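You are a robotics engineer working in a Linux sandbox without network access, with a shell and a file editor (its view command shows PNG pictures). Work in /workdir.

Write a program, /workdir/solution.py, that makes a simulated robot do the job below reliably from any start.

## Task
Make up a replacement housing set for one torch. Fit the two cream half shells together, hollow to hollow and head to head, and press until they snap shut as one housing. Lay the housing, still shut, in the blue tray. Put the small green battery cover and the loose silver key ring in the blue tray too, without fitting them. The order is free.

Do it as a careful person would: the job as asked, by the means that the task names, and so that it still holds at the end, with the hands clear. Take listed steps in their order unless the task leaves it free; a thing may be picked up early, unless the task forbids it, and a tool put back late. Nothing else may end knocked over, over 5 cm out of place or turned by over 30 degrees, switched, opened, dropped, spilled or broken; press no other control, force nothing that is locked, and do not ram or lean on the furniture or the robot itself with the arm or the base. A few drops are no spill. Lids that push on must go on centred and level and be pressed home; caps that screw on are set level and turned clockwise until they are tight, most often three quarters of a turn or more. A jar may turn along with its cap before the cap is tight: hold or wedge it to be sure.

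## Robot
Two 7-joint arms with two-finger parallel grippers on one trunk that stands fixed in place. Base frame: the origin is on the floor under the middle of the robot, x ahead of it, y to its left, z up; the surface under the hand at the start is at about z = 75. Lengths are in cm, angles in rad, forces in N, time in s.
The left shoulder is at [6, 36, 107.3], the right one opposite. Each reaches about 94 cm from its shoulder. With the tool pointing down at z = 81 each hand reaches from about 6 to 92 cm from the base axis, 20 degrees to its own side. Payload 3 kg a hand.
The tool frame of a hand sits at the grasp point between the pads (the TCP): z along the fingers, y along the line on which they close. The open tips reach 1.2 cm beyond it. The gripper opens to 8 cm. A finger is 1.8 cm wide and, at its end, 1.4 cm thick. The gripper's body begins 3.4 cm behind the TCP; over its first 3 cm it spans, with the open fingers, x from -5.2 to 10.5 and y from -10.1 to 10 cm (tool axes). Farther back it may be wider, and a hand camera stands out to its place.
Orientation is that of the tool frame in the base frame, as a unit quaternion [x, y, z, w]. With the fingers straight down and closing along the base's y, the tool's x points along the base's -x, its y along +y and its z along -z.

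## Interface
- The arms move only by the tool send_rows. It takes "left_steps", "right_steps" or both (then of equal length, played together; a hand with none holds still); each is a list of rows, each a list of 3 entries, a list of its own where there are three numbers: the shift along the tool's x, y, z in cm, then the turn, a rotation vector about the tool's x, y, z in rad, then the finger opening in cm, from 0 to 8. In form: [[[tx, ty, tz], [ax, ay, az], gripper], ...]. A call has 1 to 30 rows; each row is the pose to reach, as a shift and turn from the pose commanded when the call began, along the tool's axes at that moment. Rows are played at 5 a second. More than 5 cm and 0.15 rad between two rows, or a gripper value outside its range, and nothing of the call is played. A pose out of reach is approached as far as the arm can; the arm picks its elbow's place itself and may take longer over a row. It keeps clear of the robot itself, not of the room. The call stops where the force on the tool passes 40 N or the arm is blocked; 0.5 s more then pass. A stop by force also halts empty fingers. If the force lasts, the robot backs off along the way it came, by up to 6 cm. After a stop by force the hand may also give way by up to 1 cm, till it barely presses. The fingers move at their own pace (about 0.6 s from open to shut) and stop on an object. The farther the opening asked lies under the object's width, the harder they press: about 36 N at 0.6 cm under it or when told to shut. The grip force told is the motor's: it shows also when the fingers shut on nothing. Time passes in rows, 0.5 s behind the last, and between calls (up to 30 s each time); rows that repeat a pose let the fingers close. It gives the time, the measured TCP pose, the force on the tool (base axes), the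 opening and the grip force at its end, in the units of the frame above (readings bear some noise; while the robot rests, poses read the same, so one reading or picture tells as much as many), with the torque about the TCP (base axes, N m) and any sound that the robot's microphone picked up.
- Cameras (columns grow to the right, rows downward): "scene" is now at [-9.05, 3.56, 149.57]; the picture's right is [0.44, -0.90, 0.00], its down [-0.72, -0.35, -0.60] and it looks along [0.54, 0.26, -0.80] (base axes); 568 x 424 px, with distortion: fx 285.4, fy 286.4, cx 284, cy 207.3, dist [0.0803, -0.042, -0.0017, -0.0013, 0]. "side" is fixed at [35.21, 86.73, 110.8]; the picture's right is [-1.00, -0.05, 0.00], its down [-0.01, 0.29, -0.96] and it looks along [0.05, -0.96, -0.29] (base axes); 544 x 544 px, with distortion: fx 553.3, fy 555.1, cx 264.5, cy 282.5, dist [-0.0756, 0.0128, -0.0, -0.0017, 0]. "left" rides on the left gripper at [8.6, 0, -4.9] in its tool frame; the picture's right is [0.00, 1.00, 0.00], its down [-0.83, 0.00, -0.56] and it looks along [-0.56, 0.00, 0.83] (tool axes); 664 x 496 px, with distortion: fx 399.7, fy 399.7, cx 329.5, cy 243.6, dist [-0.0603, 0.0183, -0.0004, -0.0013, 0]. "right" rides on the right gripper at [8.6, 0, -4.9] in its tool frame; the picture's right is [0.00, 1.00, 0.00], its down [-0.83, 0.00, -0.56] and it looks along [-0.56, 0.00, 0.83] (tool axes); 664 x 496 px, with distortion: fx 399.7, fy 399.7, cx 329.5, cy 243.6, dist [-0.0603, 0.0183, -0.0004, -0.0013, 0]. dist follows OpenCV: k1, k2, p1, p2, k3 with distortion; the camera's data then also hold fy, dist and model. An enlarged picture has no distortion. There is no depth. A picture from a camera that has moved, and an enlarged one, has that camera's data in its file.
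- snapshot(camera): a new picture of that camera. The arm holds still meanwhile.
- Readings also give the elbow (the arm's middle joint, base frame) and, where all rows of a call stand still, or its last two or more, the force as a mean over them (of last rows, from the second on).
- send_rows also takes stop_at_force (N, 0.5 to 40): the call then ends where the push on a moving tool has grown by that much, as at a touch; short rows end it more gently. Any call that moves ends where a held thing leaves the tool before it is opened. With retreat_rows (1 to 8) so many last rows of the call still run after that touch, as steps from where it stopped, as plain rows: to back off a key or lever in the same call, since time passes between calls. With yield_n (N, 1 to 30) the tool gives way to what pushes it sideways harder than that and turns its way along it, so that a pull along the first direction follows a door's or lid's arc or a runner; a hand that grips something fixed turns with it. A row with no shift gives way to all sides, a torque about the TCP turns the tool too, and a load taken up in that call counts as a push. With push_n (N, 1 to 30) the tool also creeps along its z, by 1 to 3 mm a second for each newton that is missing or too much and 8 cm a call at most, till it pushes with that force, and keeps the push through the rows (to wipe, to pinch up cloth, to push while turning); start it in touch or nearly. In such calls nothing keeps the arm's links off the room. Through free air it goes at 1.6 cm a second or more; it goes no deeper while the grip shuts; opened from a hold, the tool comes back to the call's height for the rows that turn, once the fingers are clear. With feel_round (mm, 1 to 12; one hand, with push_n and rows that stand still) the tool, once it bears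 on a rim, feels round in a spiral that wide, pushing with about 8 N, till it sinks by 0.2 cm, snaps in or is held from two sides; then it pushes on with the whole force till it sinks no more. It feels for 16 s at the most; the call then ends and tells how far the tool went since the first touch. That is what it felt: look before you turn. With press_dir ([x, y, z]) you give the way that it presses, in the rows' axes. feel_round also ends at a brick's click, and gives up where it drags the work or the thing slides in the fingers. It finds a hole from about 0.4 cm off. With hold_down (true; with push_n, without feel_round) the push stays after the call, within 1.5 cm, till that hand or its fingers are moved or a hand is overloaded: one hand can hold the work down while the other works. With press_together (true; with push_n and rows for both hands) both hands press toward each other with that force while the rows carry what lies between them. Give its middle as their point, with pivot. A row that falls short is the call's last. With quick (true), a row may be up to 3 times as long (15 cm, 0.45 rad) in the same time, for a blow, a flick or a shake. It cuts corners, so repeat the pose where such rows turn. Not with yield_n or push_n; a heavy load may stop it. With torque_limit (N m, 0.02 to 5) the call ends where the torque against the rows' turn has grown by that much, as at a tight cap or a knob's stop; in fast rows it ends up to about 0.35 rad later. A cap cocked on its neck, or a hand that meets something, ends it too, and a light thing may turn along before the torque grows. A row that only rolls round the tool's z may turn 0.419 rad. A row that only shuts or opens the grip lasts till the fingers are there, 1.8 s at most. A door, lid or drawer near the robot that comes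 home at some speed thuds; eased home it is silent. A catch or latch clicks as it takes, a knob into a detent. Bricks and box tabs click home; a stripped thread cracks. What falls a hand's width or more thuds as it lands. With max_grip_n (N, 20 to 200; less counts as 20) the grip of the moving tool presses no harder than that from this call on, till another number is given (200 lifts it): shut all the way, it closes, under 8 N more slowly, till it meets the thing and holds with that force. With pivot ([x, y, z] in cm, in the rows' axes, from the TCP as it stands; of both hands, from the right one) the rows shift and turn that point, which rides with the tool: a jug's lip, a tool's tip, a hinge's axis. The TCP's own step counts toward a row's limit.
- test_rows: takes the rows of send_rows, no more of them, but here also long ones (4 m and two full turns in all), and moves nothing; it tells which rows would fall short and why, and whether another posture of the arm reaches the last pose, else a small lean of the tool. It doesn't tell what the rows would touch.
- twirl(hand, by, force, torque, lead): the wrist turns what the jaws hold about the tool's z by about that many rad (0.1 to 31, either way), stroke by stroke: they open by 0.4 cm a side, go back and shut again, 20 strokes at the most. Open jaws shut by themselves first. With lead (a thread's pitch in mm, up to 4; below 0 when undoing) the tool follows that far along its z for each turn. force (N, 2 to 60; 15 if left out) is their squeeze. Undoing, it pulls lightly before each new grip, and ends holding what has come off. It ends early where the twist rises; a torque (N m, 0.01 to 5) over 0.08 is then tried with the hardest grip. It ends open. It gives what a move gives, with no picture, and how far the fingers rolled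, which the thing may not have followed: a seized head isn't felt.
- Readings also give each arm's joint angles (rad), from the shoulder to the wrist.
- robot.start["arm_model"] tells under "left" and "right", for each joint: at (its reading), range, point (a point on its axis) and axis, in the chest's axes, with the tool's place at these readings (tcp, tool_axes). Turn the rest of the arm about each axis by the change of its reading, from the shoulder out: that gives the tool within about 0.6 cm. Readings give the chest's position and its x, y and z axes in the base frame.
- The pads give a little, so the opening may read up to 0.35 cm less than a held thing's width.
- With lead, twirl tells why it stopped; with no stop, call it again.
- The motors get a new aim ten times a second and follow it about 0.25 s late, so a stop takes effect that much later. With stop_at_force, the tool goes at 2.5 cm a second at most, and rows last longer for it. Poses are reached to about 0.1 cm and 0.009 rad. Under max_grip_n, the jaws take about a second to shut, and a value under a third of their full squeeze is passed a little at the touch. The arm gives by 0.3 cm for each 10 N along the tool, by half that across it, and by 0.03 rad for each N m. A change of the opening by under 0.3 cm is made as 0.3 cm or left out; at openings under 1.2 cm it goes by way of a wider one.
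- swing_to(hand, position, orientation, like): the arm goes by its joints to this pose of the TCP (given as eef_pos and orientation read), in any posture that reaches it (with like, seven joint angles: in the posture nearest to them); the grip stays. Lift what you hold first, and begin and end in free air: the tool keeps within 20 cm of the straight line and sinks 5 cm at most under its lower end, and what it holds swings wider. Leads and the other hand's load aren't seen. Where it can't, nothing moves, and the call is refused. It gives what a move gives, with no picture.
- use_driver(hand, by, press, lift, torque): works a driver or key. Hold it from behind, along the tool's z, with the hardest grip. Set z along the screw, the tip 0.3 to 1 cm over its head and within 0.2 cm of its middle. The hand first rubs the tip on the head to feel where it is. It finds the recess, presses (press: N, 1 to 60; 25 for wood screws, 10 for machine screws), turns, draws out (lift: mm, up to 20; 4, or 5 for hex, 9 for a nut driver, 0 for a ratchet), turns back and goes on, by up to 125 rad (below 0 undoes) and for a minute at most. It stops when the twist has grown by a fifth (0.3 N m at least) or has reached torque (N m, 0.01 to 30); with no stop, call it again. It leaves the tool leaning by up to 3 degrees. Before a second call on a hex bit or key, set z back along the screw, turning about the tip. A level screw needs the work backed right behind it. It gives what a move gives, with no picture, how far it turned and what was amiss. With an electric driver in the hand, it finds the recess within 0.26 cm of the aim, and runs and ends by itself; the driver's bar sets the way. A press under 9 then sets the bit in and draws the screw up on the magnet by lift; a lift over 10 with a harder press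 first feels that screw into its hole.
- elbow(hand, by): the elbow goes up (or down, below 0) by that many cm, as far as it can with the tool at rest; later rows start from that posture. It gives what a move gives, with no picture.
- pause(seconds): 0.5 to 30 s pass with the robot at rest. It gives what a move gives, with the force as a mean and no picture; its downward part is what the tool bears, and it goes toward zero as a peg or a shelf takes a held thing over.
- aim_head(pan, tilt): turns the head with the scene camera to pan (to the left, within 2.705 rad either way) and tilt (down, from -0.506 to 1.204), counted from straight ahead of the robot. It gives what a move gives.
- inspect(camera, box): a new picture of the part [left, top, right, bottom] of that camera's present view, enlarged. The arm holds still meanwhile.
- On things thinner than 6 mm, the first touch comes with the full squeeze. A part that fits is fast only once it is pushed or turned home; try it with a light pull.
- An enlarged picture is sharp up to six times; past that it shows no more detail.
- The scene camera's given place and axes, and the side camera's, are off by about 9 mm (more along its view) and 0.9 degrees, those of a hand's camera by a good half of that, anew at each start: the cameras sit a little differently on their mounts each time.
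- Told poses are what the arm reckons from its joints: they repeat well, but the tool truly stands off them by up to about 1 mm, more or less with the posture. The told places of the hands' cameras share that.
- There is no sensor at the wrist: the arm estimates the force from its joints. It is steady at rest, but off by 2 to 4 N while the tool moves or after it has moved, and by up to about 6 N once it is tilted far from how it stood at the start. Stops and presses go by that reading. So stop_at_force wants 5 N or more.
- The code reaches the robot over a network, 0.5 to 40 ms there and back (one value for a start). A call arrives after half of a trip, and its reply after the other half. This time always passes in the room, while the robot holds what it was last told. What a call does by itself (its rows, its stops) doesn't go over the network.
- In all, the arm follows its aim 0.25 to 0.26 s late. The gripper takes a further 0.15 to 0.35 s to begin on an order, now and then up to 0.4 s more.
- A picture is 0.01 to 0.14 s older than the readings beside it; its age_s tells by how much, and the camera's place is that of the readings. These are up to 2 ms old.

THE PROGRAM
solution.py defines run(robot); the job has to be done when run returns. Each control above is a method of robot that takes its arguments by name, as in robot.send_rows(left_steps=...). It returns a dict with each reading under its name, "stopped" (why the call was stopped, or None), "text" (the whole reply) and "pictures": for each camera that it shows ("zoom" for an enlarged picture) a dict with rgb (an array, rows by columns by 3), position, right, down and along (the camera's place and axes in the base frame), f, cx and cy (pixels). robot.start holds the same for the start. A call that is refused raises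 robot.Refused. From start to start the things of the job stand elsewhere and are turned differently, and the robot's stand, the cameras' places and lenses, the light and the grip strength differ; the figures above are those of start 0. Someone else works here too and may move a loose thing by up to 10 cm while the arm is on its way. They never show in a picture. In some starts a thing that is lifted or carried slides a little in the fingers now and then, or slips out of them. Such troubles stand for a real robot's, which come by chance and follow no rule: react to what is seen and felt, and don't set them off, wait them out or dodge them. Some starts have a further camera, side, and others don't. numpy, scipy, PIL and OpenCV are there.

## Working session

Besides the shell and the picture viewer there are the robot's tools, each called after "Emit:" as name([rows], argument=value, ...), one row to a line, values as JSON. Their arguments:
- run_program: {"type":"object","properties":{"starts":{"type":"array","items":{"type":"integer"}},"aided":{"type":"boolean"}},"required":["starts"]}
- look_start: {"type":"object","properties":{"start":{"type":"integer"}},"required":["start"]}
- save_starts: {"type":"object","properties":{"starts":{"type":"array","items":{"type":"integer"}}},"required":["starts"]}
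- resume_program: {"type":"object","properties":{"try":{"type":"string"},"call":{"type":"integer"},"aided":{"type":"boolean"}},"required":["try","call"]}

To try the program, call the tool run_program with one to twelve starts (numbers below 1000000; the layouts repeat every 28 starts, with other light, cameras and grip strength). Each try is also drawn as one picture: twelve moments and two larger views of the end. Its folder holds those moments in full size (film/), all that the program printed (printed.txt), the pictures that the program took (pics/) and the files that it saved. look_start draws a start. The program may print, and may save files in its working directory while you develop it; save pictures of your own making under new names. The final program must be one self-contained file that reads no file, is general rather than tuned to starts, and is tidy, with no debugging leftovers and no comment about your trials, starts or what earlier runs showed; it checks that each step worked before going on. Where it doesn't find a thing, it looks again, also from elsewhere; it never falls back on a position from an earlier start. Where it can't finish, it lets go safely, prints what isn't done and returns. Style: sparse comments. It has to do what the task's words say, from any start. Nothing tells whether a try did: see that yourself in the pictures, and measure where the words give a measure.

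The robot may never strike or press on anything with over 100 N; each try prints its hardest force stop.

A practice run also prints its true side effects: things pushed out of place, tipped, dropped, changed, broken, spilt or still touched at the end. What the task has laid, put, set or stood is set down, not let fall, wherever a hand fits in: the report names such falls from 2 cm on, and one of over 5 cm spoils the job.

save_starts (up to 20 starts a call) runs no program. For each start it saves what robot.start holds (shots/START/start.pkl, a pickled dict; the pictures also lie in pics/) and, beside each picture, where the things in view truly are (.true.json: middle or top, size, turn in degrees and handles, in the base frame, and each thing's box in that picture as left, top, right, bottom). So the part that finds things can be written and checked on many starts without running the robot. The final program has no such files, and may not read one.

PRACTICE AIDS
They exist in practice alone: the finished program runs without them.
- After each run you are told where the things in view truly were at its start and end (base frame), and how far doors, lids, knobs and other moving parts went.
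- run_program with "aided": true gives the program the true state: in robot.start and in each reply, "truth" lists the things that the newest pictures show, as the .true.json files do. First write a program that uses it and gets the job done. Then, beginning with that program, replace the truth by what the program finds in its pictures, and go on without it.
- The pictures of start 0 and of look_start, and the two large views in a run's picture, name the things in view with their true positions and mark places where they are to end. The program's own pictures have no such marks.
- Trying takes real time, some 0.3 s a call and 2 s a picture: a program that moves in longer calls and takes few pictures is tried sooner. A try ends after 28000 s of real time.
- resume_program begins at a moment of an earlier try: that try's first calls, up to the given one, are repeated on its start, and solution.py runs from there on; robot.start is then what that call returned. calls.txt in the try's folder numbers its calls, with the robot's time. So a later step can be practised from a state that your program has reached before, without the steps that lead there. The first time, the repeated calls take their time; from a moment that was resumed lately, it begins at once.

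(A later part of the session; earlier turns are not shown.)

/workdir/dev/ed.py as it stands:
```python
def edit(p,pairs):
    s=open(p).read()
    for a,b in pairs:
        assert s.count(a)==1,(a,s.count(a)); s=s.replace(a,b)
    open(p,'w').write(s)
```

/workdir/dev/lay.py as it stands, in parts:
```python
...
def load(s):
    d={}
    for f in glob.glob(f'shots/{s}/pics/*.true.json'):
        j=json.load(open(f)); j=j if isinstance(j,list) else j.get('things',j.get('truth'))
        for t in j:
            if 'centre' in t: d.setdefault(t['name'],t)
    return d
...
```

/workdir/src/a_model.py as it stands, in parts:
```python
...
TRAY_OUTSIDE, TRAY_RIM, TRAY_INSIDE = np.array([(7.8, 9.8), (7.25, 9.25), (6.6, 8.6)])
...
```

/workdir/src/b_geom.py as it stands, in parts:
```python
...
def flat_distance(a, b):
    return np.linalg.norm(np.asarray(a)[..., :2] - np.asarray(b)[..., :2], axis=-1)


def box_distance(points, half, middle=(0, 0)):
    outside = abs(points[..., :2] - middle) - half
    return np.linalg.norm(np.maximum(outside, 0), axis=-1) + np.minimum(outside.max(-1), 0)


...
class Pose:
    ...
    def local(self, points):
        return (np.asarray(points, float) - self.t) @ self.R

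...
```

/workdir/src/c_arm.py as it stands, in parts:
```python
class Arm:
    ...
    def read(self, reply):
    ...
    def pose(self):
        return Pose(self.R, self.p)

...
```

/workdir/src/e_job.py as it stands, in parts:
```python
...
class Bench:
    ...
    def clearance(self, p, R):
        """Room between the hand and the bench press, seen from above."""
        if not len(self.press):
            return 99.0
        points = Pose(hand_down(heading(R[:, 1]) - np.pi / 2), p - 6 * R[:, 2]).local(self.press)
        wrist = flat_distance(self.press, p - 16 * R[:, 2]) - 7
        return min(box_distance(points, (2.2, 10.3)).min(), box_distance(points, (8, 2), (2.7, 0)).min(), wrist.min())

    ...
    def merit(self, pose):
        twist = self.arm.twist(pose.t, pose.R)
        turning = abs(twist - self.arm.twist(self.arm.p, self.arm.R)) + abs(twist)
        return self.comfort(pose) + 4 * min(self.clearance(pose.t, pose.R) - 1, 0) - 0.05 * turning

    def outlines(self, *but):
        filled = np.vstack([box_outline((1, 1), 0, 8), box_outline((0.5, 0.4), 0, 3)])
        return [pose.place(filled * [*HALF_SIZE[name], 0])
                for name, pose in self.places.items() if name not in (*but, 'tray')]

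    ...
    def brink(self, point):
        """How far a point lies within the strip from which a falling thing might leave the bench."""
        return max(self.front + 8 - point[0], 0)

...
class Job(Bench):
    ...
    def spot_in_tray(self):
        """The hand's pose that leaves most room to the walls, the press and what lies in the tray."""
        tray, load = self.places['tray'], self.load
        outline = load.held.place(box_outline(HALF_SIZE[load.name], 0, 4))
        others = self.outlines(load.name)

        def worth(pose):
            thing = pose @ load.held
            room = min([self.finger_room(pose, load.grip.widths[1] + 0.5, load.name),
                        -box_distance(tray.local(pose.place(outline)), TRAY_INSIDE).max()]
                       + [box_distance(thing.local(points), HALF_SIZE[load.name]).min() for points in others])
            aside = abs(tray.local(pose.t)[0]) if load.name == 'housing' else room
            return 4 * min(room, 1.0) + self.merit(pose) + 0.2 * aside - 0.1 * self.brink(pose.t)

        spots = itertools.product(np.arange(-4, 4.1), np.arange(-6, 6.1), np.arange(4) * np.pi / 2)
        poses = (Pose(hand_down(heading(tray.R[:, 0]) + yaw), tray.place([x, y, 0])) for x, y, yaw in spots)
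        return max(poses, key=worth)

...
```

```bash
cd /workdir && diff dev/src_v7/e_job.py src/e_job.py; diff dev/src_v7/a_model.py src/a_model.py; cat src/c_arm.py
```

```text
23d22
< CHAIN = 2.8
35c34
<     'ring': [Grip(a, (0, 0), 3.9, (2, 2.8), -0.1, 3 * abs(a)) for a in (0, -0.5, 0.5, -1, 1, 1.5)]}
---
>     'ring': [Grip(a, (0, 0), 3.9, (2, 2.8), -0.1, 3 * abs(a)) for a in np.arange(-6, 7) / 4]}
329c328
<         self.tray_home, self.tray_doubted = None, False
---
>         self.tray_doubted = False
687c686
<         over = self.top + self.load.hang + TRAY_HEIGHT + 0.6
---
>         over = self.top + self.load.hang + TRAY_HEIGHT + 0.6  # just clear of the rim: what slips does not fall far
689,691c688
<         chain = CHAIN if name == 'ring' and not self.in_tray(arm.p) else 0  # it would catch on the rim
<         self.travel(at_height(goal.t, over), goal.R, step=2.0 if chain else 3.0, rest=3,
<                     hop=lambda q: chain * np.clip(1.75 - self.off_rim(q) / 2, 0, 1))
---
>         self.travel(at_height(goal.t, over), goal.R, step=2.0 if name == 'ring' else 3.0, rest=3)
722,723c719
<             tray_shifted = flat_distance(self.places['tray'].t, self.tray_home) > 1.8
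<             if self.in_tray(thing.t) and (name != 'ring' or tray_shifted):  # fallen in where no hand fits
---
>             if self.in_tray(thing.t):  # fallen in where no hand fits
759d754
<         self.tray_home = self.places['tray'].t


class Arm:
    def __init__(self, robot, name):
        self.robot, self.name = robot, name
        self.mount = np.zeros(6)
        self.cast = colour_cast(robot.start['pictures'][name]['rgb'])
        self.heard = ''
        self.read(robot.start)
        self.opening = min(self.gap, 8.0)

    def read(self, reply):
        self.p = np.array(reply[self.name + '_eef_pos'], float)
        self.R = Rot.from_quat(reply[self.name + '_orientation']).as_matrix()
        self.gap = reply[self.name + '_finger_gap']
        self.force = np.array(reply[self.name + '_force'], float)
        self.joints = reply[self.name + '_joint angles']
        self.stopped = reply['stopped']
        self.heard += ' '.join(line for line in reply['text'].splitlines() if line.startswith('heard'))

    @property
    def pose(self):
        return Pose(self.R, self.p)

    @property
    def yaw(self):
        return heading(self.R[:, 1]) - np.pi / 2

    def send(self, steps, **options):
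        rows = [[np.asarray(d, float).tolist(), np.asarray(w, float).tolist(), float(self.opening)] for d, w in steps]
        self.read(self.robot.send_rows(**{self.name + '_steps': rows}, **options))

    def bearing(self, p):
        return heading(p - SHOULDER[self.name])

    def twist(self, p, R):
        """How far from the middle of its range the wrist stands in this pose."""
        return wrap(heading(R[:, 1]) - np.pi / 2 - self.bearing(p) - 0.785)

    def reach(self, p, R):
        """How far, in cm, the arm is from being fully stretched or folded in this pose."""
        flange = p - 21 * R[:, 2] - SHOULDER[self.name]
        span = np.hypot(flange @ R[:, 2], np.linalg.norm(np.cross(flange, R[:, 2])) - 8.8)
        return min(71 - span, span - 21)

    def path(self, p, R, step, bow=0 * UP, turning=(0, 1)):
        """Poses on a bowed way to a goal; over one stretch of it the hand turns, as the wrist's range allows."""
        sweep = wrap(heading(R[:, 1]) - heading(self.R[:, 1]))
        if abs(sweep) > 0.3:
            now = self.twist(self.p, self.R)
            now += 2 * np.pi * round((-self.joints[6] - 0.785 - now) / (2 * np.pi))
            sweep = self.twist(p, R) + self.bearing(p) - now - self.bearing(self.p)
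        tilt = Rot.from_matrix(self.R.T @ turn('z', -sweep) @ R).as_rotvec()
        length = max(np.linalg.norm(p - self.p + side * np.pi * bow) for side in (-1, 1))
        n = int(max(length / step, (abs(sweep) + np.linalg.norm(tilt)) / (0.135 * np.ptp(turning)))) + 1
        shares = np.arange(1, n + 1) / n
        return [(self.p + (p - self.p) * s + bow * np.sin(np.pi * s),
                 turn('z', sweep * t) @ self.R @ Rot.from_rotvec(tilt * t).as_matrix())
                for s, t in zip(shares, np.interp(shares, turning, (0, 1)))]

    def at(self, p, R, within=0.4, angle=0.04):
        return np.linalg.norm(self.p - p) < within and angle_between(self.R, R) < angle

    def move(self, p, R=None, step=4.0, rest=0, route=(), **options):
        p, R = np.array(p, float), self.R if R is None else R
        path = self.path(p, R, step, *route)
        for _ in range(3):
            while path:
                part = list(itertools.takewhile(lambda q: angle_between(self.R, q[1]) < 2.8, path[:30 - rest]))
                path = path[len(part):]
                steps = [(self.R.T @ (q - self.p), Rot.from_matrix(self.R.T @ Q).as_rotvec()) for q, Q in part]
                self.send(steps + steps[-1:] * (0 if path else rest), **options)
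                if self.stopped:
                    return False
                if not self.at(*part[-1], 0.8, 0.013):
                    break
            if self.at(p, R):
                return True
            rejoin, *onward = path or [(p, R)]
            path = self.path(*rejoin, step) + onward
        return False

    def settle(self, p, R, within):
        for slack in np.linspace(1, 1.8, 7):
            if self.stopped or flat_distance(self.p, p) < within * slack and self.at(p, R, 0.12, 0.008 * slack):
                break
            self.move(p, R, step=1.0, rest=1)

    def shift(self, d, step=1.0, rest=0, **options):
        n = min(int(np.linalg.norm(d) / step) + 1, 30 - rest)
        steps = [(self.R.T @ d * k / n, np.zeros(3)) for k in range(1, n + 1)]
        self.send(steps + steps[-1:] * rest, **options)

    def press(self, spot, force, more, **options):
        """Raises a downward push by so much more, and stays on its spot though the arm gives way outwards."""
        d = at_height(0.5 * (spot - self.p) - 2e-4 * more * (spot - SHOULDER[self.name]), 0)
        if force <= 30:
            options.update(push_n=force)
        else:
            d -= 0.05 * more * UP
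        self.send([(self.R.T @ d * min(k / 4, 1), np.zeros(3)) for k in range(1, 9)], **options)

    def jaws(self, opening, rows=4, **options):
        self.opening = opening
        self.send([(np.zeros(3), np.zeros(3))] * rows, **options)

    def aim(self, target, distance, yaw, lean):
        R = hand_down(yaw, lean)
        return Pose(R, target - R @ (distance * CAM_ALONG + CAM_AT))

    def view(self, pic):
        view = View(pic, self.mount, self.cast)
        view.hide_hand(self.pose, self.gap, self.opening == 0)
        return view

    def look(self):
        return self.view(self.robot.snapshot(camera=self.name)['pictures'][self.name])

    def zoom(self, target, half):
        lens = self.robot.start['pictures'][self.name]
        q = self.R.T @ (target - self.p) - CAM_AT
        depth = max(q @ CAM_ALONG, 1.0)
        middle = np.array([q[1], q @ np.cross(CAM_ALONG, [0, 1, 0])]) * lens['f'] / depth + [lens['cx'], lens['cy']]
        size = np.array(lens['rgb'].shape[1::-1])
        span = np.minimum(half * lens['f'] / depth * size / size[1], size / 2)
        middle = np.clip(middle, span, size - span)
        box = np.r_[middle - span, middle + span].astype(int).tolist()
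        return self.view(self.robot.inspect(camera=self.name, box=box)['pictures']['zoom'])
```

```bash
cd /workdir && cat dev/t49.py; echo ------; cat dev/t40.py; echo ------; cat dev/final.py; echo -----; grep -n "def tray_stands" -A22 src/d_find.py
```

```text
import sys, json, glob, time, numpy as np
from multiprocessing import Pool
src=sys.argv[1]
ns={}
exec(''.join(open(f).read() for f in sorted(glob.glob(src+'/[a-e]_*.py'))),ns)
ns['log']=lambda *a:None; ns['spy']=lambda *a:None; ns['eul']=lambda R:0
globals().update({k:v for k,v in ns.items() if not k.startswith('__')})
class Fake:
    class Refused(Exception): pass
    def __init__(s):
        s.p=np.array([42,-2,100.]); s.R=hand_down(2.4,0.3); s.poses=[]; s.tw=wrap(2.4-heading(s.p-SHOULDER['right'])-0.785); s.tws=[]
        s.start=dict(s.reply(),pictures={'right':{'rgb':np.full((9,9,3),50)}})
    def reply(s):
        return {'right_eef_pos':s.p,'right_orientation':Rot.from_matrix(s.R).as_quat(),'right_finger_gap':8,'right_force':[0,0,0],'right_joint angles':[0]*6+[-s.tw-0.785],'stopped':None,'text':''}
    def send_rows(s,right_steps,**k):
        p0,R0=s.p,s.R
        assert len(right_steps)<=30
        for d,w,_ in right_steps:
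            p,R=p0+R0@d,R0@Rot.from_rotvec(w).as_matrix()
            assert np.linalg.norm(p-s.p)<5 and angle_between(R,s.R)<0.15
            s.p,s.R=p,R; s.poses.append((p,R))
            s.tw+=wrap(heading(R[:,1])-np.pi/2-heading(p-SHOULDER['right'])-0.785-s.tw); s.tws.append(s.tw)
        return s.reply()
def one(a):
    k,seed=a; rng=np.random.default_rng(seed*100+k)
    T={}
    for f in glob.glob(f'shots/{k}/pics/*.true.json'):
        for t in json.load(open(f))['things']:
            if 'centre' in t: T[t['name']]=t
    P=lambda n,j=0:Pose(turn('z',np.radians(T[n]['yaw'])+j*rng.uniform(-3,3)),at_height(np.array(T[n]['centre'])+j*rng.uniform(-3,3,3),75))
    r=Fake(); job=Job(r); job.arm.look=lambda:None
    ram=np.array(T['press lever']['centre'])+[5.1,-4.2,0] if 'press lever' in T else np.array([74,22,0])
    job.press=box_outline((15,4.5),77,20)+[ram[0]+3,ram[1],0]
    j=seed>0
    job.places={'tray':P('blue parts tray',j),'housing':P('lower shell',j),'cover':P('battery cover',j),'ring':P('key ring',j)}
    tray=job.places['tray']
    while box_distance(tray.local(job.press),TRAY_OUTSIDE).min()<0.3: tray.t[0]-=0.5
    arm=job.arm; ends=[]; t0=time.time(); pk={}; rooms={}
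    for name in PARTS:
        th=job.places[name]
        job.hover(th.t,heading(th.R[:,0])+np.array([0,np.pi]))
        c=job.choose_grip(name,th,GRIPS[name])
        if not c: continue
        g=job.grip_pose(th,*c); job.travel(g.t+7*UP,g.R); job.go(g.t)
        job.load=Load(name,c[0],arm.pose.inverse()@th,1.3,arm.pose)
        goal=job.spot_in_tray(); over=75+1.3+4.6; job.rise(over)
        n0=len(r.poses); rooms[name]=job.finger_room(goal,c[0].widths[1]+0.5,name)
        job.travel(at_height(goal.t,over),goal.R,step=1,rest=3)
        pts=[q for q,_ in r.poses[n0:] if job.in_tray(q) and job.off_rim(q)<4.2]
        ok=[]
        for q in pts:
            l=tray.local(q); l[:2]=np.clip(l[:2],1.3-TRAY_INSIDE,TRAY_INSIDE-1.3)
            if name=='ring':
                here=Pose(turn('z',rng.uniform(0,3.14)),at_height(tray.place(l),75)); ld=job.load
                free=all(flat_distance(o,here.t).min()>1.2 for o in job.outlines('ring'))
                ok.append(bool(free and job.choose_grip('ring',here,GRIPS['ring'])))
        pk[name]=np.mean(ok) if ok else np.nan; ends.append(round(job.clearance(goal.t,goal.R),1))
        job.places[name]=goal@job.load.held; job.load=None
    yaws=AROUND
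    for _ in range(2):
        job.hover(tray.t,yaws,24); yaws=yaws[abs(wrap(yaws-arm.yaw))>0.9]
    return k,seed,round(min(job.clearance(*q) for q in r.poses),1),ends,round(max(map(abs,r.tws)),2),round(min(arm.reach(*q) for q in r.poses),1),len(r.poses),round(time.time()-t0,1),pk.get('ring',np.nan),min(rooms.values())
with Pool(8) as p: R=p.map(one,[(k,s) for k in range(28) for s in range(8)])
for x in sorted(R,key=lambda x:x[2])[:5]: print(x)
print('below 0:',sum(x[2]<0 for x in R),'below -1',sum(x[2]<-1 for x in R),'twist',sorted(x[4] for x in R)[-5:],'reach',sorted(x[5] for x in R)[:5],'rows',np.mean([x[6] for x in R]),'t',max(x[7] for x in R))

print('ring pickable',np.nanmean([x[8] for x in R]),'rooms',np.round(sorted(x[9] for x in R)[:8],2))
------
import sys, json, glob, time, numpy as np
from multiprocessing import Pool
src=sys.argv[1]
ns={}
exec(''.join(open(f).read() for f in sorted(glob.glob(src+'/[a-e]_*.py'))),ns)
ns['log']=lambda *a:None; ns['spy']=lambda *a:None; ns['eul']=lambda R:0
globals().update({k:v for k,v in ns.items() if not k.startswith('__')})
class Fake:
    class Refused(Exception): pass
    def __init__(s):
        s.p=np.array([42,-2,100.]); s.R=hand_down(2.4,0.3); s.poses=[]; s.tw=wrap(2.4-heading(s.p-SHOULDER['right'])-0.785); s.tws=[]
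        s.start=dict(s.reply(),pictures={'right':{'rgb':np.full((9,9,3),50)}})
    def reply(s):
        return {'right_eef_pos':s.p,'right_orientation':Rot.from_matrix(s.R).as_quat(),'right_finger_gap':8,'right_force':[0,0,0],'right_joint angles':[0]*6+[-s.tw-0.785],'stopped':None,'text':''}
    def send_rows(s,right_steps,**k):
        p0,R0=s.p,s.R
        assert len(right_steps)<=30
        for d,w,_ in right_steps:
            p,R=p0+R0@d,R0@Rot.from_rotvec(w).as_matrix()
            assert np.linalg.norm(p-s.p)<5 and angle_between(R,s.R)<0.15
            s.p,s.R=p,R; s.poses.append((p,R))
            s.tw+=wrap(heading(R[:,1])-np.pi/2-heading(p-SHOULDER['right'])-0.785-s.tw); s.tws.append(s.tw)
        return s.reply()
def one(a):
    k,seed=a; rng=np.random.default_rng(seed*100+k)
    T={}
    for f in glob.glob(f'shots/{k}/pics/*.true.json'):
        for t in json.load(open(f))['things']:
            if 'centre' in t: T[t['name']]=t
    P=lambda n,j=0:Pose(turn('z',np.radians(T[n]['yaw'])+j*rng.uniform(-3,3)),at_height(np.array(T[n]['centre'])+j*rng.uniform(-3,3,3),75))
    r=Fake(); job=Job(r); job.arm.look=lambda:None
    ram=np.array(T['press lever']['centre'])+[5.1,-4.2,0] if 'press lever' in T else np.array([74,22,0])
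    job.press=box_outline((15,4.5),77,20)+[ram[0]+3,ram[1],0]
    j=seed>0
    job.places={'tray':P('blue parts tray',j),'housing':P('lower shell',j),'cover':P('battery cover',j),'ring':P('key ring',j)}
    tray=job.places['tray']
    while box_distance(tray.local(job.press),TRAY_OUTSIDE).min()<0.3: tray.t[0]-=0.5
    arm=job.arm; ends=[]; t0=time.time()
    for name in PARTS:
        th=job.places[name]
        job.hover(th.t,heading(th.R[:,0])+np.array([0,np.pi]))
        c=job.choose_grip(name,th,GRIPS[name])
        if not c: continue
        g=job.grip_pose(th,*c); job.travel(g.t+7*UP,g.R); job.go(g.t)
        job.load=Load(name,c[0],arm.pose.inverse()@th,1.3,arm.pose)
        goal=job.spot_in_tray(); over=75+1.3+4.6; job.rise(over)
        job.travel(at_height(goal.t,over),goal.R,step=3,rest=3); ends.append(round(job.clearance(goal.t,goal.R),1))
        job.places[name]=goal@job.load.held; job.load=None
    yaws=AROUND
    for _ in range(2):
        job.hover(tray.t,yaws,24); yaws=yaws[abs(wrap(yaws-arm.yaw))>0.9]
    return k,seed,round(min(job.clearance(*q) for q in r.poses),1),ends,round(max(map(abs,r.tws)),2),round(min(arm.reach(*q) for q in r.poses),1),len(r.poses),round(time.time()-t0,1)
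with Pool(8) as p: R=p.map(one,[(k,s) for k in range(28) for s in range(8)])
for x in sorted(R,key=lambda x:x[2])[:14]: print(x)
print('below 0:',sum(x[2]<0 for x in R),'below -1',sum(x[2]<-1 for x in R),'twist',sorted(x[4] for x in R)[-5:],'reach',sorted(x[5] for x in R)[:5],'rows',np.mean([x[6] for x in R]),'t',max(x[7] for x in R))
------
import glob, re
s = ''.join(open(f).read() for f in sorted(glob.glob('src/[a-e]_*.py')))
s = ''.join(l for l in s.splitlines(True) if not re.match(r'\s*(log|say)\(', l))
for old, new in [('wrap_robot(robot)', 'robot'),
                 ('self.arm.mount, self.top, count =', 'self.arm.mount, self.top ='),
                 ('    x, count = guess, 0\n', '    x = guess\n'),
                 ('        count = np.sum(abs(misfit(x)[:-7]) < 0.05) // 2\n', ''),
                 ('return x[:6], x[6], count', 'return x[:6], x[6]'),
                 ("        self.force = np.array(reply[self.name + '_force'], float)\n", ''),
                 (' agree, and the number of matches."""', ' agree."""')]:
    assert s.count(old) == 1, old
    s = s.replace(old, new)
s = re.sub(r'\n+(\n(def|class) )', r'\n\n\1', s)
open('solution.py', 'w').write(s)
-----
114:def tray_stands(view, tray, contents):
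115-    """Whether a view, however little it shows of the tray, agrees with the tray's pose."""
116-    grid, rgb, seen = view.plan(tray.t[2] + TRAY_HEIGHT, 0.25)
117-    down = (grid - view.c) * TRAY_HEIGHT / (view.c[2] - grid[..., 2:])
118-    outside = np.min([box_distance(tray.local(grid + s * down), TRAY_OUTSIDE) for s in (0, 0.5, 1)], axis=0)
119-    bare = (rgb[..., 2] - rgb[..., 0] < 0.3 * rgb[..., 2]) & (rgb[..., 1] < 125)
120-    for thing in contents:
121-        bare &= flat_distance(grid + 0.7 * down, thing.t) > 4.5
122-    wrong = seen & np.where(outside < 0, bare, blue(rgb)) & (abs(outside) > 0.6)
123-    return cv2.erode(wrong.astype(np.uint8), disc(1)).sum() < 20
124-
125-
126-def find_trays(view, bench):
127-    grid, rgb, seen = view.plan(bench + TRAY_HEIGHT, 0.4)
128-    turns = turn('z', np.arange(24)[:, None] * np.pi / 24)
129-    found = match_shape(grid, seen * (blue(rgb) - 0.4), [box_outline(TRAY_OUTSIDE)], 1.5, turns, 0.5)
130-    trays = [fit_tray(view, Pose(pose.R, at_height(pose.t, bench))) for pose in found[:1]]
131-    return [Pose(tray.R, tray.t, tray.score * found[0].score) for tray in trays if tray.score > 0.6]
132-
133-
134-def find_press(views, bench):
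135-    """Points along the edge of the largest teal patch."""
136-    grid = plane_grid((65, 0), 50, 0.5, bench + 2)
```

```bash
cd /workdir && cp -r src dev/src_v9a && python3 - <<'E'
from dev.ed import edit
edit('src/e_job.py',[("""            aside = abs(tray.local(pose.t)[0]) if load.name == 'housing' else room
            return 4 * min(room, 1.0) + self.merit(pose) + 0.2 * aside - 0.1 * self.brink(pose.t)
""","""            liking = {'housing': 0.2 * abs(tray.local(pose.t)[0]), 'cover': 0.2 * room,
                      'ring': -0.3 * flat_distance(pose.t, self.arm.p)}  # its chain trails over the rim and may catch
            return 4 * min(room, 1.0) + self.merit(pose) + liking[load.name] - 0.1 * self.brink(pose.t)
""")])
s=open('dev/t49.py').read()
a=s.index("        pts=[q for q,_"); b=s.index("        job.places[name]=goal@")
s=s[:a]+"""        pts=[q for q,_ in r.poses[n0:] if box_distance(tray.local(q),TRAY_OUTSIDE)<0]
        pk[name]=float(flat_distance(pts[0],pts[-1])); ends.append(round(job.clearance(goal.t,goal.R),1))
        if name=='ring': pk['over']=min(flat_distance(o,q).min() for o in job.outlines('ring') for q in pts)
"""+s[b:]
s=s.replace("min(rooms.values())","min(rooms.values()),pk.get('over',np.nan)")
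s=s[:s.index("print('ring pickable'")]+"print('past rim',np.nanpercentile([x[8] for x in R],[5,25,50,75,95,100]).round(1),'rooms',np.round(sorted(x[9] for x in R)[:8],2),'over',np.nanpercentile([x[10] for x in R],[0,5,25,50]).round(1))\n"
open('dev/t50.py','w').write(s)
E
python3 dev/t50.py dev/src_v9a; python3 dev/t50.py src
```

```text
(22, 4, np.float64(0.9), [np.float64(3.5), np.float64(5.7), np.float64(0.9)], np.float64(2.18), np.float64(1.0), 277, 4.5, 5.911155403069415, np.float64(1.1000000000000014), np.float64(2.0023289315590245))
(21, 0, np.float64(1.0), [np.float64(4.3), np.float64(3.8), np.float64(1.0)], np.float64(1.72), np.float64(10.3), 234, 4.3, 4.929657313190316, np.float64(1.0999999999999996), np.float64(2.26139982412849))
(22, 5, np.float64(1.2), [np.float64(3.3), np.float64(8.0), np.float64(1.2)], np.float64(2.16), np.float64(-1.5), 274, 3.9, 3.970319151987026, np.float64(0.10000000000000053), np.float64(2.6714333699345736))
(27, 0, np.float64(1.4), [np.float64(6.0), np.float64(3.3), np.float64(1.4)], np.float64(1.6), np.float64(1.2), 289, 3.6, 10.790164937425725, np.float64(0.7499999999999991), np.float64(1.1214774611379763))
(27, 3, np.float64(1.4), [np.float64(6.0), np.float64(5.4), np.float64(1.4)], np.float64(2.18), np.float64(2.1), 283, 4.5, 11.793363797025846, np.float64(1.1500000000000044), np.float64(0.146641864427611))
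below 0: 0 below -1 0 twist [np.float64(2.36), np.float64(2.36), np.float64(2.37), np.float64(2.38), np.float64(2.38)] reach [np.float64(-3.3), np.float64(-2.2), np.float64(-2.0), np.float64(-1.5), np.float64(-1.5)] rows 235.14732142857142 t 4.7
past rim [ 4.   5.9  7.8 10.8 12.9 16.7] rooms [-0.86  0.1   0.1   0.1   0.1   0.26  0.26  0.4 ] over [0.  0.1 0.4 2.6]
(22, 0, np.float64(0.9), [np.float64(5.0), np.float64(8.7), np.float64(0.9)], np.float64(2.29), np.float64(0.6), 274, 5.0, 10.741716904910902, np.float64(1.1999999999999948), np.float64(0.1547590298875644))
(22, 4, np.float64(0.9), [np.float64(3.5), np.float64(5.7), np.float64(0.9)], np.float64(2.18), np.float64(1.0), 277, 4.7, 5.911155403069415, np.float64(1.1000000000000014), np.float64(2.0023289315590245))
(27, 0, np.float64(0.9), [np.float64(6.0), np.float64(3.3), np.float64(0.9)], np.float64(1.6), np.float64(2.3), 270, 3.0, 5.917823024578181, np.float64(0.7499999999999991), np.float64(2.7058616320249276))
(21, 0, np.float64(1.0), [np.float64(4.3), np.float64(3.8), np.float64(1.0)], np.float64(1.72), np.float64(10.3), 234, 4.6, 4.929657313190316, np.float64(1.0999999999999996), np.float64(2.26139982412849))
(27, 3, np.float64(1.0), [np.float64(6.0), np.float64(5.4), np.float64(1.0)], np.float64(2.18), np.float64(2.1), 306, 5.0, 10.791964956241403, np.float64(1.0999999999999996), np.float64(0.4529386071174216))
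below 0: 0 below -1 0 twist [np.float64(2.36), np.float64(2.36), np.float64(2.37), np.float64(2.38), np.float64(2.38)] reach [np.float64(-3.3), np.float64(-2.2), np.float64(-2.0), np.float64(-1.5), np.float64(-1.5)] rows 233.70535714285714 t 5.1
past rim [ 3.9  5.   5.9  9.7 11.  13.9] rooms [-0.9  0.1  0.1  0.1  0.1  0.1  0.1  0.1] over [0.  0.1 1.1 2.6]
```

```bash
cd /workdir && diff dev/src_v7/e_job.py dev/src_v8/e_job.py; python3 dev/t50.py dev/src_v8 2>&1 | tail -2
```

```text
19c19
< PARTS = ('housing', 'cover', 'ring')
---
> PARTS = ('housing', 'ring', 'cover')
35c35
<     'ring': [Grip(a, (0, 0), 3.9, (2, 2.8), -0.1, 3 * abs(a)) for a in (0, -0.5, 0.5, -1, 1, 1.5)]}
---
>     'ring': [Grip(a, (0, 0), 3.9, (2, 2.8), -0.1, 3 * abs(a)) for a in np.arange(-6, 7) / 4]}
117a118,124
>     def cramped(self, points):
>         """How much room the fingers would lack beside a ring that fell into the tray at these points."""
>         tray = self.places['tray']
>         corners = tray.place([(*(TRAY_INSIDE * side), 0) for side in itertools.product((-1, 1), repeat=2)])
>         room = flat_distance(points[..., None, :], np.vstack(self.outlines('ring') + [corners])).min(-1)
>         return np.maximum(4.8 - room, 0) * (box_distance(tray.local(points), TRAY_OUTSIDE) < 0)
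> 
138c145
<                 risk += 0.3 * self.brink(q) + 0.2 * over_things
---
>                 risk += 0.3 * self.brink(q) + 0.2 * over_things + (self.cramped(q) if self.load.name == 'ring' else 0)
677,678c684,690
<             aside = abs(tray.local(pose.t)[0]) if load.name == 'housing' else room
<             return 4 * min(room, 1.0) + self.merit(pose) + 0.2 * aside - 0.1 * self.brink(pose.t)
---
>             if load.name == 'housing':
>                 lane = 0.25 * flat_distance(pose.t, self.places.get('ring', load.origin).t)
>             elif load.name == 'ring':
>                 lane = 0.2 * room - 0.15 * self.cramped(np.linspace(self.arm.p, pose.t, 30)).sum()
>             else:
>                 lane = 0.2 * room
>             return 4 * min(room, 1.0) + self.merit(pose) + lane - 0.1 * self.brink(pose.t)
below 0: 0 below -1 0 twist [np.float64(2.36), np.float64(2.36), np.float64(2.37), np.float64(2.4), np.float64(2.4)] reach [np.float64(-3.3), np.float64(-2.2), np.float64(-2.0), np.float64(-1.5), np.float64(-1.1)] rows 231.64285714285714 t 5.9
past rim [ 3.9  4.9  5.   6.8  8.  10.7] rooms [-0.25 -0.25  0.1   0.49  0.49  0.49  0.49  0.5 ] over [3.3 3.7 4.1 4.5]
```

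```bash
cd /workdir && for v in a b c; do rm -rf /tmp/v$v; cp -r src /tmp/v$v; done && python3 - <<'E'
from dev.ed import edit
for v in 'abc': edit(f'/tmp/v{v}/e_job.py',[("PARTS = ('housing', 'cover', 'ring')","PARTS = ('housing', 'ring', 'cover')")])
edit('/tmp/vb/e_job.py',[("'housing': 0.2 * abs(tray.local(pose.t)[0])","'housing': 0.25 * flat_distance(pose.t, self.places.get('ring', load.origin).t)")])
edit('/tmp/vc/e_job.py',[("'housing': 0.2 * abs(tray.local(pose.t)[0])","'housing': 0.2 * abs(tray.local(pose.t)[0]) + 0.1 * flat_distance(pose.t, self.arm.p)")])
E
for v in a b c; do python3 dev/t50.py /tmp/v$v 2>&1 | tail -3 | cut -c1-300; done
```

```text
(27, 4, np.float64(1.5), [np.float64(3.9), np.float64(1.5), np.float64(5.9)], np.float64(2.19), np.float64(1.2), 268, 5.2, 5.897897093137795, np.float64(0.7499999999999991), np.float64(3.4516744125134293))
below 0: 0 below -1 0 twist [np.float64(2.36), np.float64(2.37), np.float64(2.38), np.float64(2.38), np.float64(2.4)] reach [np.float64(-3.3), np.float64(-2.2), np.float64(-1.5), np.float64(-1.2), np.float64(-1.1)] rows 234.5 t 5.2
past rim [ 3.9  4.9  5.8  6.9 10.  12.8] rooms [-0.51  0.75  0.75  0.75  0.75  0.75  0.75  0.75] over [0.1 0.2 2.3 3.7]
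(27, 5, np.float64(1.7), [np.float64(3.9), np.float64(1.7), np.float64(7.4)], np.float64(1.58), np.float64(2.9), 264, 4.8, 3.991073073406722, np.float64(0.5000000000000031), np.float64(3.702236655050588))
below 0: 0 below -1 0 twist [np.float64(2.36), np.float64(2.36), np.float64(2.37), np.float64(2.37), np.float64(2.4)] reach [np.float64(-3.3), np.float64(-2.2), np.float64(-2.0), np.float64(-1.5), np.float64(-1.2)] rows 232.89732142857142 t 5.3
past rim [3.9 4.  4.9 5.7 6.8 7.8] rooms [-0.25 -0.25  0.1   0.5   0.5   0.75  0.75  0.75] over [3.  4.  4.9 5.2]
(22, 7, np.float64(1.7), [np.float64(7.0), np.float64(1.7), np.float64(2.2)], np.float64(2.17), np.float64(1.2), 271, 5.6, 5.87861002206093, np.float64(1.0999999999999979), np.float64(3.672574880107962))
below 0: 0 below -1 0 twist [np.float64(2.34), np.float64(2.36), np.float64(2.36), np.float64(2.37), np.float64(2.37)] reach [np.float64(-3.3), np.float64(-2.2), np.float64(-2.0), np.float64(-1.5), np.float64(-1.2)] rows 234.29464285714286 t 5.7
past rim [3.9 4.  4.9 5.7 6.8 9.7] rooms [-0.51 -0.17  0.5   0.75  0.75  0.75  0.75  0.75] over [0.1 3.7 4.  4.8]
```

```bash
cd /workdir && cp /tmp/vb/e_job.py src/e_job.py && python3 - <<'E'
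from dev.ed import edit
edit('src/e_job.py',[("""            liking = {'housing': 0.25 * flat_distance(pose.t, self.places.get('ring', load.origin).t), 'cover': 0.2 * room,
                      'ring': -0.3 * flat_distance(pose.t, self.arm.p)}  # its chain trails over the rim and may catch
""","""            past_rim = flat_distance(pose.t, entry)
            liking = {'housing': 0.25 * past_rim, 'ring': -0.3 * past_rim, 'cover': 0.2 * room}
"""),
("""        others = self.outlines(load.name)

        def worth(pose):
            thing = pose @ load.held
""","""        others = self.outlines(load.name)
        entry = self.places.get('ring', load.origin).t  # the near side is kept for the ring, whose chain may snag

        def worth(pose):
            thing = pose @ load.held
""")])
s=open('dev/t50.py').read()
s=s.replace("min(rooms.values()),","min((round(float(v),2),n) for n,v in rooms.items()),").replace("np.round(sorted(x[9] for x in R)[:8],2)","sorted((x[9],x[0],x[1]) for x in R)[:8]")
open('dev/t50.py','w').write(s)
E
grep -n "def spot_in_tray" -A22 src/e_job.py; python3 dev/t50.py src | tail -2
```

```text
665:    def spot_in_tray(self):
666-        """The hand's pose that leaves most room to the walls, the press and what lies in the tray."""
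667-        tray, load = self.places['tray'], self.load
668-        outline = load.held.place(box_outline(HALF_SIZE[load.name], 0, 4))
669-        others = self.outlines(load.name)
670-        entry = self.places.get('ring', load.origin).t  # the near side is kept for the ring, whose chain may snag
671-
672-        def worth(pose):
673-            thing = pose @ load.held
674-            room = min([self.finger_room(pose, load.grip.widths[1] + 0.5, load.name),
675-                        -box_distance(tray.local(pose.place(outline)), TRAY_INSIDE).max()]
676-                       + [box_distance(thing.local(points), HALF_SIZE[load.name]).min() for points in others])
677-            past_rim = flat_distance(pose.t, entry)
678-            liking = {'housing': 0.25 * past_rim, 'ring': -0.3 * past_rim, 'cover': 0.2 * room}
679-            return 4 * min(room, 1.0) + self.merit(pose) + liking[load.name] - 0.1 * self.brink(pose.t)
680-
681-        spots = itertools.product(np.arange(-4, 4.1), np.arange(-6, 6.1), np.arange(4) * np.pi / 2)
682-        poses = (Pose(hand_down(heading(tray.R[:, 0]) + yaw), tray.place([x, y, 0])) for x, y, yaw in spots)
683-        return max(poses, key=worth)
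684-
685-    def lay(self):
686-        arm, tray, name = self.arm, self.places['tray'], self.load.name
687-        goal = self.spot_in_tray()
below 0: 0 below -1 0 twist [np.float64(2.36), np.float64(2.36), np.float64(2.37), np.float64(2.37), np.float64(2.4)] reach [np.float64(-3.3), np.float64(-2.2), np.float64(-2.0), np.float64(-1.5), np.float64(-1.2)] rows 232.89732142857142 t 5.6
past rim [3.9 4.  4.9 5.7 6.8 7.8] rooms [((-0.25, 'cover'), 10, 4), ((-0.25, 'cover'), 22, 5), ((0.1, 'ring'), 27, 4), ((0.5, 'cover'), 22, 2), ((0.5, 'cover'), 27, 5), ((0.75, 'cover'), 4, 3), ((0.75, 'cover'), 5, 3), ((0.75, 'cover'), 5, 6)] over [3.  4.  4.9 5.2]
```

```bash
cd /workdir && python3 - <<'E'
from dev.ed import edit
edit('src/e_job.py',[("""            past_rim = flat_distance(pose.t, entry)
            liking = {'housing': 0.25 * past_rim, 'ring': -0.3 * past_rim, 'cover': 0.2 * room}
""","""            far = flat_distance(pose.t, entry)
            liking = {'housing': 0.25 * far, 'ring': -0.3 * far, 'cover': 0.2 * room}
""")])
E
cp -r src dev/src_v9 && python3 dev/final.py && cp solution.py dev/final_v6.py && md5sum solution.py && wc solution.py && awk 'length>120' solution.py; grep -nE "\b(log|say|spy|eul|wrap_robot|truth|open)\(" solution.py; python3 -m pyflakes solution.py 2>&1 | head; python3 -c "import solution"; grep -n "#" solution.py
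```

```text
5b7bc69ed43531fb282194190372ae70  solution.py
 1513  9233 72995 solution.py
python3.13: No module named pyflakes
18:CREAM, BRIGHT, BLUE = (-0.45, 1.4, -0.5), (-0.2, 0.3, 0.4), (-1.0, 0.0, 1.0)  # weights of red, green and blue
24:# Outside of a half shell (x to the head, y to the handle, parting plane z = 0):
25:# radii in 0.1 mm, ring by ring from the tail, each ring from the handle side over the back.
52:HATCH = (-2.0, -0.15, 0.43)  # battery opening: from x, to x, height
89:CUP_HEIGHT, CUP_RESTS = 1.2, [(-0.044, -0.056), (-0.028, -0.39)]  # pitch and roll of a half that lies hollow up
90:# How an upper half may rest on the lower one: shift to the side, roll, height.
773:# Where the camera looks, from how far, and the hand's yaw and lean.
786:# turn: of the closing line from the thing's y; at: in the thing's x and y; tips: height over the floor, or a preload.
797:# held: the thing's pose in the hand; hang: its depth under the TCP; origin: the hand's pose as it took it.
801:LEAD_IN = np.array([-0.03, 0.045, 0])  # to the side from which the pins draw the lower half in
802:TIPPING = -1.3  # the way a half is tipped over, from the arm's bearing
1116:        lengths = (2.4,) if self.in_tray(thing.t) else (2, 3.5, 5, 7)  # the tray may slide along
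1249:        skew = turn('z', -0.008 * held.R[0, 1])  # the oblique view turns the outline a little
1409:        entry = self.places.get('ring', load.origin).t  # the near side is kept for the ring, whose chain may snag
1427:        over = self.top + self.load.hang + TRAY_HEIGHT + 0.6  # just clear of the rim: what slips does not fall far
1459:            if self.in_tray(thing.t):  # fallen in where no hand fits
```

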